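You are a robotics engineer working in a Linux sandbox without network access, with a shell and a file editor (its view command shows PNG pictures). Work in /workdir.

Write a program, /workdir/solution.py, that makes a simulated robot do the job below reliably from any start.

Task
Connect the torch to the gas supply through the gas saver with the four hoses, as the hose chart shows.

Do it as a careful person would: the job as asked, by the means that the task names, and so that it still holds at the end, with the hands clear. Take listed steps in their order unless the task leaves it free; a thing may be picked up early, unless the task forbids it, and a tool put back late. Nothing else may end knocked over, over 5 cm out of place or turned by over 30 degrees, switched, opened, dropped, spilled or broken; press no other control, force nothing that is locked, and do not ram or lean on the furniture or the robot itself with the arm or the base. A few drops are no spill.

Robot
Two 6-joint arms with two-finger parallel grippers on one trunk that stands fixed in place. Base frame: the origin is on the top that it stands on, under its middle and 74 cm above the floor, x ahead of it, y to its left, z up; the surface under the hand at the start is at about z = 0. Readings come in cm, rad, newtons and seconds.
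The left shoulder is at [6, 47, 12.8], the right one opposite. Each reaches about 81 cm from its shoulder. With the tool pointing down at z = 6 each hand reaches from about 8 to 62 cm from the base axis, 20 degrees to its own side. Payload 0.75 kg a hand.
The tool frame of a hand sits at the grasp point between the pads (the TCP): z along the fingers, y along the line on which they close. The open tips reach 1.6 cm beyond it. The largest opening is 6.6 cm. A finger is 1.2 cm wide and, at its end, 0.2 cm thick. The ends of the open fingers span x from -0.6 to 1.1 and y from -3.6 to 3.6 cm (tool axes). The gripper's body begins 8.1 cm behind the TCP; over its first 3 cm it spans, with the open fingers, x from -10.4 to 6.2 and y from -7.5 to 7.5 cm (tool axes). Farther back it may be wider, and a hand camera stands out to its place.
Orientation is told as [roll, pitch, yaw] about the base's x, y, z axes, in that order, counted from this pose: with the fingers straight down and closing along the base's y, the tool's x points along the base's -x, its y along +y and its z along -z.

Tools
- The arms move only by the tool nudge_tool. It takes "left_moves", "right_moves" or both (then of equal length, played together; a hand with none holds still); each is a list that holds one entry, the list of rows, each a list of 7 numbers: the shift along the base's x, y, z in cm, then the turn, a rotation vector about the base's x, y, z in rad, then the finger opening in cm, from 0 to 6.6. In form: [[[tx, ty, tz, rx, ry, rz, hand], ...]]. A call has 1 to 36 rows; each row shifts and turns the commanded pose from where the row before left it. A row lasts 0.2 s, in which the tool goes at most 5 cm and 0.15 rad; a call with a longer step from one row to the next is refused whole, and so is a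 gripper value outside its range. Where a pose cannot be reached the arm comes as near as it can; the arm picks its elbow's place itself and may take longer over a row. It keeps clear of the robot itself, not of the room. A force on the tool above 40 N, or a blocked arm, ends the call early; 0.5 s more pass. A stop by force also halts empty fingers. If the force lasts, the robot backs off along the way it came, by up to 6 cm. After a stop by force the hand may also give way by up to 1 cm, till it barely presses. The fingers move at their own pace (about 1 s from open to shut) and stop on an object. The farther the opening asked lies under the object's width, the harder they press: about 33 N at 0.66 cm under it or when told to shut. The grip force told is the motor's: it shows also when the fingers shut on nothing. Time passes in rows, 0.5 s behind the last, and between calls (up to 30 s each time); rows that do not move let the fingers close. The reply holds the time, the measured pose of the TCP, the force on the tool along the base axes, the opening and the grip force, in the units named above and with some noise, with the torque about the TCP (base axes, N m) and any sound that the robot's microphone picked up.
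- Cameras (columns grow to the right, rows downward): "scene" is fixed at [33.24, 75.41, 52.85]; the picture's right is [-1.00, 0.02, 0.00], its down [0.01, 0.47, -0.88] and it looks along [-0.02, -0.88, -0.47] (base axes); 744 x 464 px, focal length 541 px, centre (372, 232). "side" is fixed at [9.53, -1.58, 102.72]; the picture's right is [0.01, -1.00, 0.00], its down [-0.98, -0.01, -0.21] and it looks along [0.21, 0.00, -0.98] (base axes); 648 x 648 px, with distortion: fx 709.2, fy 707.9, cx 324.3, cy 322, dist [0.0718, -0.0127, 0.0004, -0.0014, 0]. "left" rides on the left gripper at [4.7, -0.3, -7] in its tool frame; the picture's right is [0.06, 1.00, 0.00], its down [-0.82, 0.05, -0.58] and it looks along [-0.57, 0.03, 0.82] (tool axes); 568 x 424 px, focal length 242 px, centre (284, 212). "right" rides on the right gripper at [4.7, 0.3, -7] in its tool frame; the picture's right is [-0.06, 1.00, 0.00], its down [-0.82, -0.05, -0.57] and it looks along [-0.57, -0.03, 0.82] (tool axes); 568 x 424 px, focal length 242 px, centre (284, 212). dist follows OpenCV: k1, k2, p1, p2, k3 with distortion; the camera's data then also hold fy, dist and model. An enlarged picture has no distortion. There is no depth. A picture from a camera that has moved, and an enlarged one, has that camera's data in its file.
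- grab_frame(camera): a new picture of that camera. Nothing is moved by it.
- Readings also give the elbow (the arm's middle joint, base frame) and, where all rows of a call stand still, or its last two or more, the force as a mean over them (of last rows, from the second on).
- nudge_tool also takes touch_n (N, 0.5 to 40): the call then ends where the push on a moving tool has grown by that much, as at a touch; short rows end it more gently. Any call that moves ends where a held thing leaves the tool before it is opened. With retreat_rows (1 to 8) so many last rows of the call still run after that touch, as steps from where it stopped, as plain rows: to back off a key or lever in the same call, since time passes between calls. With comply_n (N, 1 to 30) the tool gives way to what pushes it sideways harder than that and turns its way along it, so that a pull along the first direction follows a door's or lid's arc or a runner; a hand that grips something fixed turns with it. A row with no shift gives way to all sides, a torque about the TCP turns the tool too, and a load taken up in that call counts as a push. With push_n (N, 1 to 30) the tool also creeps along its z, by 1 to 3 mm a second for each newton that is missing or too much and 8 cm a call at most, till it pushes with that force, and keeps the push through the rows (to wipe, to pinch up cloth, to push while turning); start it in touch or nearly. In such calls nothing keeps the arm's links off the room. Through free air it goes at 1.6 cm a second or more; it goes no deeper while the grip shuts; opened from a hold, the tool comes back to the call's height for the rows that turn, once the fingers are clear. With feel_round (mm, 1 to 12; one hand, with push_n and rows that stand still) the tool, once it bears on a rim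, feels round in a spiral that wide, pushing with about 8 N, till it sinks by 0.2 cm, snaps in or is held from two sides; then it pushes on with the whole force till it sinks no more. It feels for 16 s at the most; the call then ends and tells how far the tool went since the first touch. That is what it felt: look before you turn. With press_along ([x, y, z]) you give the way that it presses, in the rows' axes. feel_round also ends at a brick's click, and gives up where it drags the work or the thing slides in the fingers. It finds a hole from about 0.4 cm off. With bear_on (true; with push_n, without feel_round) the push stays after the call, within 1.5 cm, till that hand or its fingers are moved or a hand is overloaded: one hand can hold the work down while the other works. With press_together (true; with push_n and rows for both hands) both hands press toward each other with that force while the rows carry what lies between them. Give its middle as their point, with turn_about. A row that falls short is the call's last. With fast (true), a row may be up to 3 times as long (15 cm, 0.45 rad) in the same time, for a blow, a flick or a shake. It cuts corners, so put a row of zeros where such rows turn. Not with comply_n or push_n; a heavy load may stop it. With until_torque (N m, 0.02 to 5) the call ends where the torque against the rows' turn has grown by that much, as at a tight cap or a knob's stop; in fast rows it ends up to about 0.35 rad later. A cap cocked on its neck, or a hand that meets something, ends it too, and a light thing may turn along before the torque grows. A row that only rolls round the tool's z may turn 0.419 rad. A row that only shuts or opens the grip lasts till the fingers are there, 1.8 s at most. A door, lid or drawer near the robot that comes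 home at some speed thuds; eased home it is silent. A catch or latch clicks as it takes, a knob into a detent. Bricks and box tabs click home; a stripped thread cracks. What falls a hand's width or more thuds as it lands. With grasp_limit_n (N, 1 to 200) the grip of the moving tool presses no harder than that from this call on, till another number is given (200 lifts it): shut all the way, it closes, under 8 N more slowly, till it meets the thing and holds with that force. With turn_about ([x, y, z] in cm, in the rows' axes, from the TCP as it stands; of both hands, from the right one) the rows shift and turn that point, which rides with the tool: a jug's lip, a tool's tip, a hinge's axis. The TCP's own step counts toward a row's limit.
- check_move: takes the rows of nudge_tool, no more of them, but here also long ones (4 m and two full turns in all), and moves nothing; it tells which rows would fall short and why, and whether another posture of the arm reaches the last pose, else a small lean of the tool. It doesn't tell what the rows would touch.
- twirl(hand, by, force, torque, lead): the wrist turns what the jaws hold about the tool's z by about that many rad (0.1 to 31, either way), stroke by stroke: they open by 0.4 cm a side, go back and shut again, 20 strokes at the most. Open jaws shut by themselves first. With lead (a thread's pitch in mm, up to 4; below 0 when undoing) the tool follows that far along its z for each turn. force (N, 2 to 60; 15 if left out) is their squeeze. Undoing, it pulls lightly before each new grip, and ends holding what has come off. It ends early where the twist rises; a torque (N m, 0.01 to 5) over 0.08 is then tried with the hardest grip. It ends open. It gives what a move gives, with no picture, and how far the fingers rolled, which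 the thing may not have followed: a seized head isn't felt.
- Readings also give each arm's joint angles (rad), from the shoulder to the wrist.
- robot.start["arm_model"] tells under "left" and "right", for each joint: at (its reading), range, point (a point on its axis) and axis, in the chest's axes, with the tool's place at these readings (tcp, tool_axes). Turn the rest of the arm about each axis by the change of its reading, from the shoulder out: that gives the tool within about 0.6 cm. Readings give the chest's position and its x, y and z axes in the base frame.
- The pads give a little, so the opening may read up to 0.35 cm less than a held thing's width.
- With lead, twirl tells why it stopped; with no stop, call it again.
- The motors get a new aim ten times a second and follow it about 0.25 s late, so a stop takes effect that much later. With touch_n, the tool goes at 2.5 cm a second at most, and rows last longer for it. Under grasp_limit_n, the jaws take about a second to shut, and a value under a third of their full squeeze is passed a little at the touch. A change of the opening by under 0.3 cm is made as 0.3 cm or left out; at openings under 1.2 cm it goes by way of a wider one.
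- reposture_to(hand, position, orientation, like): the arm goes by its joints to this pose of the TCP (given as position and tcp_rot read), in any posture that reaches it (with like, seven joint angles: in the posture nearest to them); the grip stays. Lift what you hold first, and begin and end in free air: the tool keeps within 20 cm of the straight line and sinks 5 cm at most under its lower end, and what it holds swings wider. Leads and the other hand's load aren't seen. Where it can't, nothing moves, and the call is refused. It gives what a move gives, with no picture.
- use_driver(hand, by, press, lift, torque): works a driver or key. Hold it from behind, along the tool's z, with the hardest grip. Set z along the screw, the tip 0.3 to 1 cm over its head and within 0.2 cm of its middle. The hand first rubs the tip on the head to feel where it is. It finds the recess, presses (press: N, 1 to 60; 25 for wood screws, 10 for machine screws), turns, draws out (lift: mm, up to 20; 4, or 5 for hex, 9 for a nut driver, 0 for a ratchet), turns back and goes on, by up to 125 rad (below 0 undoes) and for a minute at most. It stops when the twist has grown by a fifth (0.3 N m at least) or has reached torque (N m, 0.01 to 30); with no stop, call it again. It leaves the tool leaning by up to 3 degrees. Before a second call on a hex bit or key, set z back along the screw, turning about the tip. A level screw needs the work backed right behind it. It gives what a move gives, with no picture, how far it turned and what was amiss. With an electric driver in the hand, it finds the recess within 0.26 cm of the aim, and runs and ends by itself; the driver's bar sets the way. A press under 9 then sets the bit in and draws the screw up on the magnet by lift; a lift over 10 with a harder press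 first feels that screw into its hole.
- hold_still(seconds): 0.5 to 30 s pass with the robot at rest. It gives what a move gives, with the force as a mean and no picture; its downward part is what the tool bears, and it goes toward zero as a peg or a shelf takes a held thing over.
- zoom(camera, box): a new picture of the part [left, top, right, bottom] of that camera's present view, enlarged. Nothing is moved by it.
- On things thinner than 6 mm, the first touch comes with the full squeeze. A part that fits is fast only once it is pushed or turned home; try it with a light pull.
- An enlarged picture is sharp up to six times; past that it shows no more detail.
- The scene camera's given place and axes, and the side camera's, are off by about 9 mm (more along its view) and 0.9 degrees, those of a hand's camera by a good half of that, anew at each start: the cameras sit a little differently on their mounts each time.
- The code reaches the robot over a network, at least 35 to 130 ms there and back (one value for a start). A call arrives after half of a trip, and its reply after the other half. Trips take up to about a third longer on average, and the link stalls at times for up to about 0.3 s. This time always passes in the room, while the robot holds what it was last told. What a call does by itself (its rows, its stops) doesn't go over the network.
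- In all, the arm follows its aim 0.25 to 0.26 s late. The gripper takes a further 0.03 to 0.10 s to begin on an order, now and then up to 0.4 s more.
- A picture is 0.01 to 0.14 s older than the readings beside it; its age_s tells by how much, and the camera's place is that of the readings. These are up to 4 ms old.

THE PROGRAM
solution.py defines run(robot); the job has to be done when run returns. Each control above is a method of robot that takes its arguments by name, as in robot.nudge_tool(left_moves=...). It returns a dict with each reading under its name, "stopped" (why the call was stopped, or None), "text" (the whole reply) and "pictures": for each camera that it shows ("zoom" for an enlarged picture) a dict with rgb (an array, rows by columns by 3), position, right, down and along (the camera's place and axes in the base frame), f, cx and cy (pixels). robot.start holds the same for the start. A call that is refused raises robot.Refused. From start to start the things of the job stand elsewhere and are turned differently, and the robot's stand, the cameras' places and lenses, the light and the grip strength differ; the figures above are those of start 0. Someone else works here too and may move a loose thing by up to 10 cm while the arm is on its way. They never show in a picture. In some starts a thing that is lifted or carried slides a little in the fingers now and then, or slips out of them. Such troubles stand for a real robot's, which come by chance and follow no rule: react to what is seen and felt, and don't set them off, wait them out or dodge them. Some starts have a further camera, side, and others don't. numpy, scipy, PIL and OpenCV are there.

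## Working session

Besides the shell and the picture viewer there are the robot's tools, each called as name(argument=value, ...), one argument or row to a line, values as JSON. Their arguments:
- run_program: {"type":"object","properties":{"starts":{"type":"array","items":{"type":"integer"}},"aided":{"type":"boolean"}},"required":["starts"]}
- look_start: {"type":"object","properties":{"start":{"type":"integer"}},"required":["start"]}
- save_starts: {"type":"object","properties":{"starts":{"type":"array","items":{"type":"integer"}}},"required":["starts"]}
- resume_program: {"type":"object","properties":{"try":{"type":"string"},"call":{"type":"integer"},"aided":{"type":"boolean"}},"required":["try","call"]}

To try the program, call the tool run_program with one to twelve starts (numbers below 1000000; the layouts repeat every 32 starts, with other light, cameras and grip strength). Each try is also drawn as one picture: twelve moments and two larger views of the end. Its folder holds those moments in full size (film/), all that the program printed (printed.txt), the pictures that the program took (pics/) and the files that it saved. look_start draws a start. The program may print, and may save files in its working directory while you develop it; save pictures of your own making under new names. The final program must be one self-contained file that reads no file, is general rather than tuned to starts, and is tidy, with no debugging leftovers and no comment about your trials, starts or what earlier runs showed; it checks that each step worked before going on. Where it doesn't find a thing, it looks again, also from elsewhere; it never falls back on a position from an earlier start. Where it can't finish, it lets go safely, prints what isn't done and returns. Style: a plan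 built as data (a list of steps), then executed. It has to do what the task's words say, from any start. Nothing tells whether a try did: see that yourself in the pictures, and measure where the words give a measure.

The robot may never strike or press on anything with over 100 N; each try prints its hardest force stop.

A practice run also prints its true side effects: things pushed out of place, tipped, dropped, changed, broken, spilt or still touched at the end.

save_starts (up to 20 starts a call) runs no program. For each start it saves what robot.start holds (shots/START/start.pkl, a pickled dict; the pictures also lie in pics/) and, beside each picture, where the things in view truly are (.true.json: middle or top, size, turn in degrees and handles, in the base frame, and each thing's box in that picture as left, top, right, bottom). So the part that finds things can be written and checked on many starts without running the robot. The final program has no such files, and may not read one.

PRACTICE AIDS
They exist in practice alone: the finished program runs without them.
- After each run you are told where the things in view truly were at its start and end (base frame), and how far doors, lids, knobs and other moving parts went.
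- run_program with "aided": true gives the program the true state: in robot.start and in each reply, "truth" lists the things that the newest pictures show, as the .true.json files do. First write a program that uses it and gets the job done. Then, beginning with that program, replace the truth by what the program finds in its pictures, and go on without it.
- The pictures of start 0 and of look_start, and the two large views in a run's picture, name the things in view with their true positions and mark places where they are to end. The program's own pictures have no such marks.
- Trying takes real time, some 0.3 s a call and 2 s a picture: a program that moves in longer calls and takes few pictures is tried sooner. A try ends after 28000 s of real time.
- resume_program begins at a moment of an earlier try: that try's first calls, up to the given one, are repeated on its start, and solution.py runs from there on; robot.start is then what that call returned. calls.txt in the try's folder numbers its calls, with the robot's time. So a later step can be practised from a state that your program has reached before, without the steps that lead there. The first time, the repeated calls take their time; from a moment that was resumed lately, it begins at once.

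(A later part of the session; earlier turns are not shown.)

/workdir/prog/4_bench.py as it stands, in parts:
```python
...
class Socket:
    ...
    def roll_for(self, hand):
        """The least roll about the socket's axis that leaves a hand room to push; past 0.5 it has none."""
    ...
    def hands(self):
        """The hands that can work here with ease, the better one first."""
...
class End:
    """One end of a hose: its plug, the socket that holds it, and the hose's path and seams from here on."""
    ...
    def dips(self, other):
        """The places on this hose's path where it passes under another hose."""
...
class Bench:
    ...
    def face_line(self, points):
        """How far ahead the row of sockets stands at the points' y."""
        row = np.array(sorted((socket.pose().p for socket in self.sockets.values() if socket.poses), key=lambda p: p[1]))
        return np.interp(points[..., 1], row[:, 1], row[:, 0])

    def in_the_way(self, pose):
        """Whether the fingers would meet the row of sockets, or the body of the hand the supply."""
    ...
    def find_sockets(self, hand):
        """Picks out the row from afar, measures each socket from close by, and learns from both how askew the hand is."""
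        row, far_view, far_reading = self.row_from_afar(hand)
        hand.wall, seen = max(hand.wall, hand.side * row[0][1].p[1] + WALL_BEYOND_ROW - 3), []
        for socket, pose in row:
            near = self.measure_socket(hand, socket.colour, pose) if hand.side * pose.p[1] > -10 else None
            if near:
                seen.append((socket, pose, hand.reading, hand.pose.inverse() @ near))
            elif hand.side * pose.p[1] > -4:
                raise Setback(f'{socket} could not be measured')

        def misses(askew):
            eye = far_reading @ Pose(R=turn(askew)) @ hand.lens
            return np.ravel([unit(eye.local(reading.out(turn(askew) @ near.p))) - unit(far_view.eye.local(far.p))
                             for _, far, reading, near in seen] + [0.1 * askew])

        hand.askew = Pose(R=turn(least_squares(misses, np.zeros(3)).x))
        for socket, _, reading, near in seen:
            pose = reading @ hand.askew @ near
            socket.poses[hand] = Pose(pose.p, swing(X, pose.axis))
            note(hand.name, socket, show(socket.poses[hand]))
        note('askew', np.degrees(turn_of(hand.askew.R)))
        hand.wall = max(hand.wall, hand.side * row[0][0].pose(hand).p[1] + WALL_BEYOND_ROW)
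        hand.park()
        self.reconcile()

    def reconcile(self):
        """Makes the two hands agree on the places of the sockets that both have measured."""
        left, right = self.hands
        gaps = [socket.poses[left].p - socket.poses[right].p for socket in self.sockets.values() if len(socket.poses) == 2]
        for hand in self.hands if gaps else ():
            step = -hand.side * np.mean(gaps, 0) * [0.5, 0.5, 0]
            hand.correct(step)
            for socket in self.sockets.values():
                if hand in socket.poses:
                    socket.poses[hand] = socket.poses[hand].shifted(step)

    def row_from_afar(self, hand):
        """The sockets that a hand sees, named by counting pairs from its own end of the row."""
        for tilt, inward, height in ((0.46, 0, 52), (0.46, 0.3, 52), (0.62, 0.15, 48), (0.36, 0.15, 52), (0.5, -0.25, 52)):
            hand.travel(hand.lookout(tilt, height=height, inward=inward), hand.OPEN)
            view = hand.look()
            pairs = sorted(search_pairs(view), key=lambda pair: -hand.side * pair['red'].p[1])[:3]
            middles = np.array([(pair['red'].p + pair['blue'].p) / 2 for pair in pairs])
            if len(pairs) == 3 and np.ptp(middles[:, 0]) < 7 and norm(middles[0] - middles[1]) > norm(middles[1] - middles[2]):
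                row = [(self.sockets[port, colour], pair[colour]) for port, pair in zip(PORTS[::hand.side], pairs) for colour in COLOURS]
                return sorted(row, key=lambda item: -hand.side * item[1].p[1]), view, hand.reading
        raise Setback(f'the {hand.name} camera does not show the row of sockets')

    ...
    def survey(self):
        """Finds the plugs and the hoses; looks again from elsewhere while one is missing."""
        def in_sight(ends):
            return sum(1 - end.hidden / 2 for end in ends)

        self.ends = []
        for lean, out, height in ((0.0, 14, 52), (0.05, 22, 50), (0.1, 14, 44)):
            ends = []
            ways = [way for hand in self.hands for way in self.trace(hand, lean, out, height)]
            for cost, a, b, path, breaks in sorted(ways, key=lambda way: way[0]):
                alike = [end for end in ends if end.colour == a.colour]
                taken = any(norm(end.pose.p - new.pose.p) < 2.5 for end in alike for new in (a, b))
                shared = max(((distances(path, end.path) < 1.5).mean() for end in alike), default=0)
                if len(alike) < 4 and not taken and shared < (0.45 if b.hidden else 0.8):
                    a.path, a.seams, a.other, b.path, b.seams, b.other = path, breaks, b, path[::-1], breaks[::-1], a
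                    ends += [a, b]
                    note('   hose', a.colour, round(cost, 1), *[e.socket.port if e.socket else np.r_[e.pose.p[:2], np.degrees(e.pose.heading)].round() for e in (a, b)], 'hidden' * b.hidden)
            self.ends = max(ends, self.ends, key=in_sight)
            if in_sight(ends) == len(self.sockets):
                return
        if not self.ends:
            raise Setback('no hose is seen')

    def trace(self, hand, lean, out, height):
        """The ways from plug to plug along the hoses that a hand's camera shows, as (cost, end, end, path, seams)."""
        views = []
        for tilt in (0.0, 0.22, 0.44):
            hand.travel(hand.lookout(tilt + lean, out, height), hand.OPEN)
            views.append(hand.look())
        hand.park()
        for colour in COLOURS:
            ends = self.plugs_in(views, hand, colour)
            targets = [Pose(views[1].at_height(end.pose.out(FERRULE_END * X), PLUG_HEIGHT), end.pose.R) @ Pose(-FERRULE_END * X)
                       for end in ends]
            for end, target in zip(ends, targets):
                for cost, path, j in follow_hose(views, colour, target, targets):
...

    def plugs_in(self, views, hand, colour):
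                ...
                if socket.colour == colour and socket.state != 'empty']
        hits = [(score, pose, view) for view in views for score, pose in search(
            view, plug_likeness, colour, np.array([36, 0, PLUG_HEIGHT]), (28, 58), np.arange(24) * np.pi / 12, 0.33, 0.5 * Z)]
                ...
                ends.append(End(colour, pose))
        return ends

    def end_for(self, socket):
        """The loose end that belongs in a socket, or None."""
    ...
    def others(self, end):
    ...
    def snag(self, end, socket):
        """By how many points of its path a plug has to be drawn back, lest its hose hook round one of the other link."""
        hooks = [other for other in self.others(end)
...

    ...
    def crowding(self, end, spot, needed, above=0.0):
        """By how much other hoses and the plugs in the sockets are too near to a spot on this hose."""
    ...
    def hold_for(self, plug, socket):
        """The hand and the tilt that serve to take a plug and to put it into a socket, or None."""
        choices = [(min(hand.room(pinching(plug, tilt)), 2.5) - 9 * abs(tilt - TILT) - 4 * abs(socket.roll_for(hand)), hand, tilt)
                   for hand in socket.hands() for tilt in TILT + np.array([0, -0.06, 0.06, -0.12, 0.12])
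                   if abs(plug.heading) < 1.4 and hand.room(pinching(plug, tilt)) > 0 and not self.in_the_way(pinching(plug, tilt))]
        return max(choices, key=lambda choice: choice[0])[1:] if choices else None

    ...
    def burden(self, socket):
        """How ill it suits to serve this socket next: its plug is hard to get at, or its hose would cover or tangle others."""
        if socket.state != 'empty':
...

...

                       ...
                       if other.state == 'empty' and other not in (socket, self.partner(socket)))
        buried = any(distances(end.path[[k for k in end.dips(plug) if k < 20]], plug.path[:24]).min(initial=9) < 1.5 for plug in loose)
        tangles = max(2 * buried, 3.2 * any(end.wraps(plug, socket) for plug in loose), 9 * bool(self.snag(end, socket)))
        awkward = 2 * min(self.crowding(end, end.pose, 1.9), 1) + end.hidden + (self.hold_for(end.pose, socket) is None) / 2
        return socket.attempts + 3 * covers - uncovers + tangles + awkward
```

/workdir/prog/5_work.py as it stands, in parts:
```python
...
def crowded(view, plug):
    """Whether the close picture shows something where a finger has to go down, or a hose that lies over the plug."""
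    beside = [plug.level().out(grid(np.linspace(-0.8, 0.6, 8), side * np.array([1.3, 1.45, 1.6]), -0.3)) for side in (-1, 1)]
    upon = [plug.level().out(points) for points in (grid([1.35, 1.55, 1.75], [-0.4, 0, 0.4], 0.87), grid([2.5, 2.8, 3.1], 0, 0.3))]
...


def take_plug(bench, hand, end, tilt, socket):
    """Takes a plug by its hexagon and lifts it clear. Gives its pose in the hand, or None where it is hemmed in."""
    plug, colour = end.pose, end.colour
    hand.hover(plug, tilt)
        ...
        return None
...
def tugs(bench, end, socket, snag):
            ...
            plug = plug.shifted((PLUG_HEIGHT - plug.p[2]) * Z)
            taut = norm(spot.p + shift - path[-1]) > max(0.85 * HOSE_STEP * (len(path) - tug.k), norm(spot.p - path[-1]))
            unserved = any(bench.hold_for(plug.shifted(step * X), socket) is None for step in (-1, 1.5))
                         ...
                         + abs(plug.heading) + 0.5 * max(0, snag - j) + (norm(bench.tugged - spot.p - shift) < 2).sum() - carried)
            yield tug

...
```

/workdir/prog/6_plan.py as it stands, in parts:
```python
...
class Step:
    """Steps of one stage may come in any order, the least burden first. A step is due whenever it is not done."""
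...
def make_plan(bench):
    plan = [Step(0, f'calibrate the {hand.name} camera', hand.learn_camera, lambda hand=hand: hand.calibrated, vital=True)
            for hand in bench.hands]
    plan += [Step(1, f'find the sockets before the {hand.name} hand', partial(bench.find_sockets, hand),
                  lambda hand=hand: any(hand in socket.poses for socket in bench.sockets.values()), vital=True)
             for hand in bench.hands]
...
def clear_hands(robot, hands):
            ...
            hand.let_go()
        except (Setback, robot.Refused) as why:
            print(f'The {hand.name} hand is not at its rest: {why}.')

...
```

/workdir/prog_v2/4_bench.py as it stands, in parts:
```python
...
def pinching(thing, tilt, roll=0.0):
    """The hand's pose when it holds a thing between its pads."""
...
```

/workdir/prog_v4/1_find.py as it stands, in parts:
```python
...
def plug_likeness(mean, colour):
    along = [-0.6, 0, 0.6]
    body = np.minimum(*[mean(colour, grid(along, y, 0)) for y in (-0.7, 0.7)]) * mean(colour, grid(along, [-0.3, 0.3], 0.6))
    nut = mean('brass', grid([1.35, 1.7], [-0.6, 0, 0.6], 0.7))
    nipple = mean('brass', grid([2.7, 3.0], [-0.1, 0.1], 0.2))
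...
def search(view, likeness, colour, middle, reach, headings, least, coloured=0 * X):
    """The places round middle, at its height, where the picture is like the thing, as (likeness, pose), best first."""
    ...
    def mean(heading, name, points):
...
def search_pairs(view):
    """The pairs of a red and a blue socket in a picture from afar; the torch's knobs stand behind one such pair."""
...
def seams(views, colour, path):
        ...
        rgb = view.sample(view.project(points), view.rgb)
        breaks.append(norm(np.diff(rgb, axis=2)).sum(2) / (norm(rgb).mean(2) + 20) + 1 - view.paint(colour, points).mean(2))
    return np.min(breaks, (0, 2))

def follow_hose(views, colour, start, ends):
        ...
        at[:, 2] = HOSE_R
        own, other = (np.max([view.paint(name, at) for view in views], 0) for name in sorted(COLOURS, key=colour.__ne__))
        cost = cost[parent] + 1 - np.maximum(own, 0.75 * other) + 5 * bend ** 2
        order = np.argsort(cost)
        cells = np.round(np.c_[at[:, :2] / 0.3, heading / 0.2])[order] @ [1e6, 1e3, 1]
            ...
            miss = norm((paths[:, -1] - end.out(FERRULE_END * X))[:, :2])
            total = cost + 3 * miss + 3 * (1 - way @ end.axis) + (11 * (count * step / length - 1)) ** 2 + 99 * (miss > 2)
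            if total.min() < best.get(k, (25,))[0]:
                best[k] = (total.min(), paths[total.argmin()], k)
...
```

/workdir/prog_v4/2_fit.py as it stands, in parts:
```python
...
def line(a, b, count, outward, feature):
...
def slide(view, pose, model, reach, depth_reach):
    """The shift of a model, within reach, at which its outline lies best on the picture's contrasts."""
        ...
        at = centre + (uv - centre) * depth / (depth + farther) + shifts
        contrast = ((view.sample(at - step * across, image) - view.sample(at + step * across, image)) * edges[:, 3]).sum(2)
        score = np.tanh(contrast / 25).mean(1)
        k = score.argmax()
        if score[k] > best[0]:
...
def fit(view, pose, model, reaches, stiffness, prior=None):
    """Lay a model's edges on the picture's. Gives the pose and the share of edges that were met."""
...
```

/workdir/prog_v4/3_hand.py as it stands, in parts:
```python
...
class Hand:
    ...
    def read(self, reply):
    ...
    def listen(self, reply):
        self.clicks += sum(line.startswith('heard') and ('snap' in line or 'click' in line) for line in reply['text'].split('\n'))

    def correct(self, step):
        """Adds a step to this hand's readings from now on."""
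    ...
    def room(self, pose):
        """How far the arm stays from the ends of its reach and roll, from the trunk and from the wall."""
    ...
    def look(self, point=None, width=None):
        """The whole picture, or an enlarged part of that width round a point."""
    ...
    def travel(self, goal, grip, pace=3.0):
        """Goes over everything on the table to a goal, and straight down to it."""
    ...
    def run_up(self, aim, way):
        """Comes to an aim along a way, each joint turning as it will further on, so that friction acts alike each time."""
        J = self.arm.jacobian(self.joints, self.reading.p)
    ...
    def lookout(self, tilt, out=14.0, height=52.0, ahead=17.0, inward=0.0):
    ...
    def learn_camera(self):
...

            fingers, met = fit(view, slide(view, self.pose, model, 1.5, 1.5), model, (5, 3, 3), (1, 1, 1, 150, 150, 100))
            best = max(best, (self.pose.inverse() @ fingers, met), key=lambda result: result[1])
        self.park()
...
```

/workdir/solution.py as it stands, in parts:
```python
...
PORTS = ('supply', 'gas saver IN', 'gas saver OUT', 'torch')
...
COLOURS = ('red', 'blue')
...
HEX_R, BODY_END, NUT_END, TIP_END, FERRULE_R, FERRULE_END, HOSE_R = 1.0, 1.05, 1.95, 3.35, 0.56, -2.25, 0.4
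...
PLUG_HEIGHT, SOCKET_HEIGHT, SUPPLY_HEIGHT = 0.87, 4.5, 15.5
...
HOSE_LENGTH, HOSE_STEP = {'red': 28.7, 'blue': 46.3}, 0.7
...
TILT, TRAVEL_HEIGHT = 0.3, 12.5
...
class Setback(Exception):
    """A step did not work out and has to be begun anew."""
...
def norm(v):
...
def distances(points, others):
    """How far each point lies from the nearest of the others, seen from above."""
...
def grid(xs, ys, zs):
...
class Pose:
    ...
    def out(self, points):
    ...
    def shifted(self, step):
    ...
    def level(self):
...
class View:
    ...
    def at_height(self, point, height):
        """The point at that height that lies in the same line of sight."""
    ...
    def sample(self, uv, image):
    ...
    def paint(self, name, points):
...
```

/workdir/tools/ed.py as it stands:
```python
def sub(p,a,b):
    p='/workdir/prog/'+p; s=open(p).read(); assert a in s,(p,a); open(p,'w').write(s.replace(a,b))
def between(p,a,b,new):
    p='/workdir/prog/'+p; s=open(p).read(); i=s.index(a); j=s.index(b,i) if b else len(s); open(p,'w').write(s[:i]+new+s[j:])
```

View /workdir/v/a.jpg

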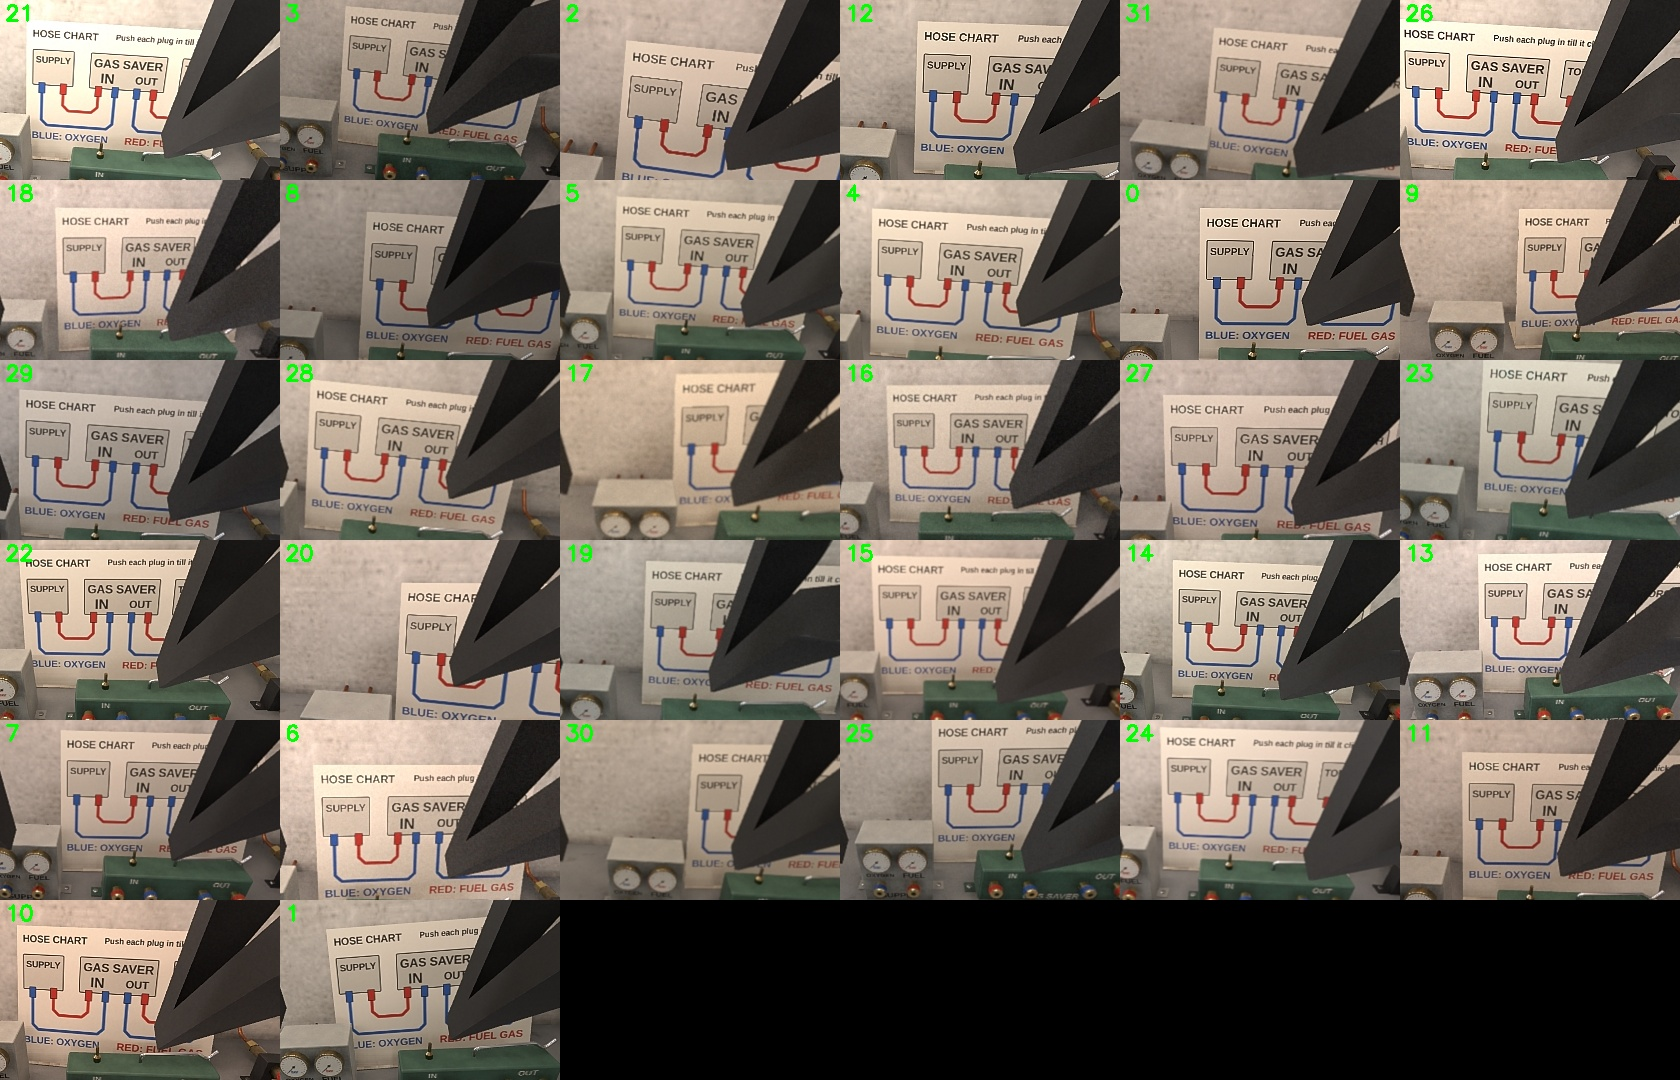

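```bash
cd /workdir/tools && python - <<'E'
from ed import *
sub('1_find.py',"""    body = np.minimum(*[mean(colour, grid(along, y, 0)) for y in (-0.7, 0.7)]) * mean(colour, grid(along, [-0.3, 0.3], 0.6))
""","""    sides = np.minimum(*[mean(colour, grid(along, y, 0)) for y in (-0.7, 0.7)])
    body = sides * mean(colour, grid(along, [-0.3, 0.3], 0.6))
""")
sub('1_find.py',"""        breaks.append(norm(np.diff(rgb, axis=2)).sum(2) / (norm(rgb).mean(2) + 20) + 1 - view.paint(colour, points).mean(2))
""","""        unevenness = norm(np.diff(rgb, axis=2)).sum(2) / (norm(rgb).mean(2) + 20)
        breaks.append(unevenness + 1 - view.paint(colour, points).mean(2))
""")
sub('1_find.py',"""        own, other = (np.max([view.paint(name, at) for view in views], 0) for name in sorted(COLOURS, key=colour.__ne__))
        cost = cost[parent] + 1 - np.maximum(own, 0.75 * other) + 5 * bend ** 2
""","""        likeness = [view.paint(name, at) * (1 if name == colour else 0.75) for view in views for name in COLOURS]
        cost = cost[parent] + 1 - np.max(likeness, 0) + 5 * bend ** 2
""")
sub('1_find.py',"""            total = cost + 3 * miss + 3 * (1 - way @ end.axis) + (11 * (count * step / length - 1)) ** 2 + 99 * (miss > 2)
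""","""            stretch = count * step / length - 1
            total = cost + 3 * miss + 3 * (1 - way @ end.axis) + (11 * stretch) ** 2 + 99 * (miss > 2)
""")
sub('2_fit.py',"""        contrast = ((view.sample(at - step * across, image) - view.sample(at + step * across, image)) * edges[:, 3]).sum(2)
        score = np.tanh(contrast / 25).mean(1)
""","""        contrast = view.sample(at - step * across, image) - view.sample(at + step * across, image)
        score = np.tanh((contrast * edges[:, 3]).sum(2) / 25).mean(1)
""")
sub('3_hand.py',"""        self.clicks += sum(line.startswith('heard') and ('snap' in line or 'click' in line) for line in reply['text'].split('\\n'))
""","""        sounds = [text for text in reply['text'].split('\\n') if text.startswith('heard')]
        self.clicks += sum('snap' in sound or 'click' in sound for sound in sounds)
""")
sub('3_hand.py',"Comes to an aim along a way, each joint turning as it will further on, so that friction acts alike each time.","Comes to an aim along a way, each joint turning as it will further on, so that friction always acts alike.")
sub('3_hand.py',"""            fingers, met = fit(view, slide(view, self.pose, model, 1.5, 1.5), model, (5, 3, 3), (1, 1, 1, 150, 150, 100))
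""","""            seed = slide(view, self.pose, model, 1.5, 1.5)
            fingers, met = fit(view, seed, model, (5, 3, 3), (1, 1, 1, 150, 150, 100))
""")
sub('4_bench.py',"""        row = np.array(sorted((socket.pose().p for socket in self.sockets.values() if socket.poses), key=lambda p: p[1]))
        return np.interp(points[..., 1], row[:, 1], row[:, 0])
""","""        x, y, _ = np.transpose([socket.pose().p for socket in self.sockets.values()])
        return np.interp(points[..., 1], np.sort(y), x[np.argsort(y)])
""")
sub('4_bench.py',"Picks out the row from afar, measures each socket from close by, and learns from both how askew the hand is.","Picks out the row from afar, measures each socket from close by, and so learns how askew the hand is.")
sub('4_bench.py',"""        gaps = [socket.poses[left].p - socket.poses[right].p for socket in self.sockets.values() if len(socket.poses) == 2]
""","""        shared = [socket.poses for socket in self.sockets.values() if len(socket.poses) == 2]
        gaps = [poses[left].p - poses[right].p for poses in shared]
""")
between('4_bench.py',"        for tilt, inward, height in ((0.46","        raise Setback(f'the {hand.name} camera does not show the row","""        stands = ((0.46, 0, 52), (0.46, 0.3, 52), (0.62, 0.15, 48), (0.36, 0.15, 52), (0.5, -0.25, 52))
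        for tilt, inward, height in stands:
            hand.travel(hand.lookout(tilt, height=height, inward=inward), hand.OPEN)
            view = hand.look()
            pairs = sorted(search_pairs(view), key=lambda pair: -hand.side * pair['red'].p[1])[:3]
            if len(pairs) < 3:
                continue
            outer, near, far = middles = np.array([(pair['red'].p + pair['blue'].p) / 2 for pair in pairs])
            if np.ptp(middles[:, 0]) < 7 and norm(outer - near) > norm(near - far):
                row = [(self.sockets[port, colour], pair[colour])
                       for port, pair in zip(PORTS[::hand.side], pairs) for colour in COLOURS]
                return sorted(row, key=lambda item: -hand.side * item[1].p[1]), view, hand.reading
""")
sub('4_bench.py',"""            targets = [Pose(views[1].at_height(end.pose.out(FERRULE_END * X), PLUG_HEIGHT), end.pose.R) @ Pose(-FERRULE_END * X)
                       for end in ends]
""","""            ferrules = [end.pose @ Pose(FERRULE_END * X) for end in ends]
            targets = [Pose(views[1].at_height(at.p, PLUG_HEIGHT), at.R) @ Pose(-FERRULE_END * X) for at in ferrules]
""")
between('4_bench.py',"        hits = [(score, pose, view) for view in views","        return ends\n\n    def end_for","""        middle, headings = np.array([36, 0, PLUG_HEIGHT]), np.arange(24) * np.pi / 12
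        hits = [(score, pose, view) for view in views
                for score, pose in search(view, plug_likeness, colour, middle, (28, 58), headings, 0.33, 0.5 * Z)]
        for _, pose, view in sorted(hits, key=lambda hit: -hit[0]):
            known = any(norm(pose.p - view.at_height(end.pose.p, PLUG_HEIGHT)) < 2.2 for end in ends)
            if not known and pose.p[0] < self.face_line(pose.p) + 8:
                ends.append(End(colour, pose))
""")
sub('4_bench.py',"By how many points of its path a plug has to be drawn back, lest its hose hook round one of the other link.","By how many points of its path a plug must be drawn back, lest its hose hook round the other link's.")
between('4_bench.py',"        choices = [(min(hand.room(pinching(plug, tilt)), 2.5)","        return max(choices","""        choices = []
        for hand, tilt in itertools.product(socket.hands(), TILT + np.array([0, -0.06, 0.06, -0.12, 0.12])):
            grasp = pinching(plug, tilt)
            if abs(plug.heading) < 1.4 and hand.room(grasp) > 0 and not self.in_the_way(grasp):
                ease = min(hand.room(grasp), 2.5) - 9 * abs(tilt - TILT) - 4 * abs(socket.roll_for(hand))
                choices.append((ease, hand, tilt))
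""")
sub('4_bench.py',"How ill it suits to serve this socket next: its plug is hard to get at, or its hose would cover or tangle others.","How ill it suits to serve this socket next: its plug is hard to get at, or its hose would hinder others.")
between('4_bench.py',"        buried = any(distances(","        return socket.attempts + 3 * covers","""        buried = any(distances(end.path[[k]], plug.path[:24])[0] < 1.5
                     for plug in loose for k in end.dips(plug) if k < 20)
        wraps = any(end.wraps(plug, socket) for plug in loose)
        tangles = max(2 * buried, 3.2 * wraps, 9 * bool(self.snag(end, socket)))
        out_of_reach = self.hold_for(end.pose, socket) is None
        awkward = 2 * min(self.crowding(end, end.pose, 1.9), 1) + end.hidden + out_of_reach / 2
""")
between('5_work.py',"    beside = [plug.level().out(grid(np.linspace(-0.8, 0.6, 8)","\n\ndef take_plug","""    def filled(zone, names):
        return sum(view.paint(name, plug.level().out(zone)) for name in names).mean() > 0.3

    beside = [grid(np.linspace(-0.8, 0.6, 8), side * np.array([1.3, 1.45, 1.6]), -0.3) for side in (-1, 1)]
    upon = [grid([1.35, 1.55, 1.75], [-0.4, 0, 0.4], 0.87), grid([2.5, 2.8, 3.1], 0, 0.3)]
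    return any(filled(zone, (*COLOURS, 'brass')) for zone in beside) or any(filled(zone, COLOURS) for zone in upon)
""")
between('5_work.py',"            taut = norm(spot.p + shift - path[-1])","            yield tug","""            slack = max(0.85 * HOSE_STEP * (len(path) - tug.k), norm(spot.p - path[-1]))
            strain = (10 if end.other.socket else 2) * (norm(spot.p + shift - path[-1]) > slack)
            unserved = any(bench.hold_for(plug.shifted(step * X), socket) is None for step in (-1, 1.5))
            brushing = max(bench.crowding(end, spot.shifted(share * shift), 0.8, above=1.8) for share in (0.3, 0.6, 1))
            awkward = 4 * unserved + bench.crowding(end, plug, 3.5) + abs(plug.heading) + 0.5 * max(0, snag - j)
            repeats = (norm(bench.tugged - spot.p - shift) < 2).sum()
            tug.cost += strain + 3 * brushing + awkward + repeats + 0.08 * norm(shift) - carried
""")
sub('6_plan.py',"""    plan = [Step(0, f'calibrate the {hand.name} camera', hand.learn_camera, lambda hand=hand: hand.calibrated, vital=True)
            for hand in bench.hands]
""","""    plan = [Step(0, f'calibrate the {hand.name} camera', hand.learn_camera,
                 lambda hand=hand: hand.calibrated, vital=True)
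            for hand in bench.hands]
""")
sub('6_plan.py',"""        except (Setback, robot.Refused) as why:
            print(f'Could not yet""","""        except (Setback, ValueError, robot.Refused) as why:
            print(f'Could not yet""")
E
cd .. && ./build.sh final && awk 'length>120 {print NR": "length": "$0}' solution.py; python - <<'E'
import ast,re
src=open('/workdir/solution.py').read()
t=ast.parse(src)
names={}
for n in ast.walk(t):
    if isinstance(n,(ast.FunctionDef,ast.ClassDef)): names[n.name]=1
    if isinstance(n,ast.Name) and isinstance(n.ctx,ast.Store): names[n.id]=1
    if isinstance(n,ast.arg): names[n.arg]=1
    if isinstance(n,ast.Attribute) and isinstance(n.ctx,ast.Store): names[n.attr]=1
    if isinstance(n,ast.alias): names[n.asname or n.name]=1
print([k for k in names if len(re.findall(r'\b'+k+r'\b',src))<2])
# unused locals
for f in ast.walk(t):
    if isinstance(f,ast.FunctionDef):
        st={n.id for n in ast.walk(f) if isinstance(n,ast.Name) and isinstance(n.ctx,ast.Store)}|{a.arg for a in f.args.args}
        ld={n.id for n in ast.walk(f) if isinstance(n,ast.Name) and isinstance(n.ctx,ast.Load)}
        if st-ld-{'_','self'}: print(f.name, st-ld-{'_','self'})
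E
```

```text
1398 solution.py
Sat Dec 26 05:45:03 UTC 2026
['__matmul__', '__str__']
survey {'cost'}
```

```bash
cd /workdir/tools && python - <<'E'
from ed import *
sub('4_bench.py',"for cost, a, b, path, breaks in sorted(ways","for _, a, b, path, breaks in sorted(ways")
sub('4_bench.py',"round(cost, 1)","round(_, 1)")
E
cd .. && ./build.sh
```

```text
1472 solution.py
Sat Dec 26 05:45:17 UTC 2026
```

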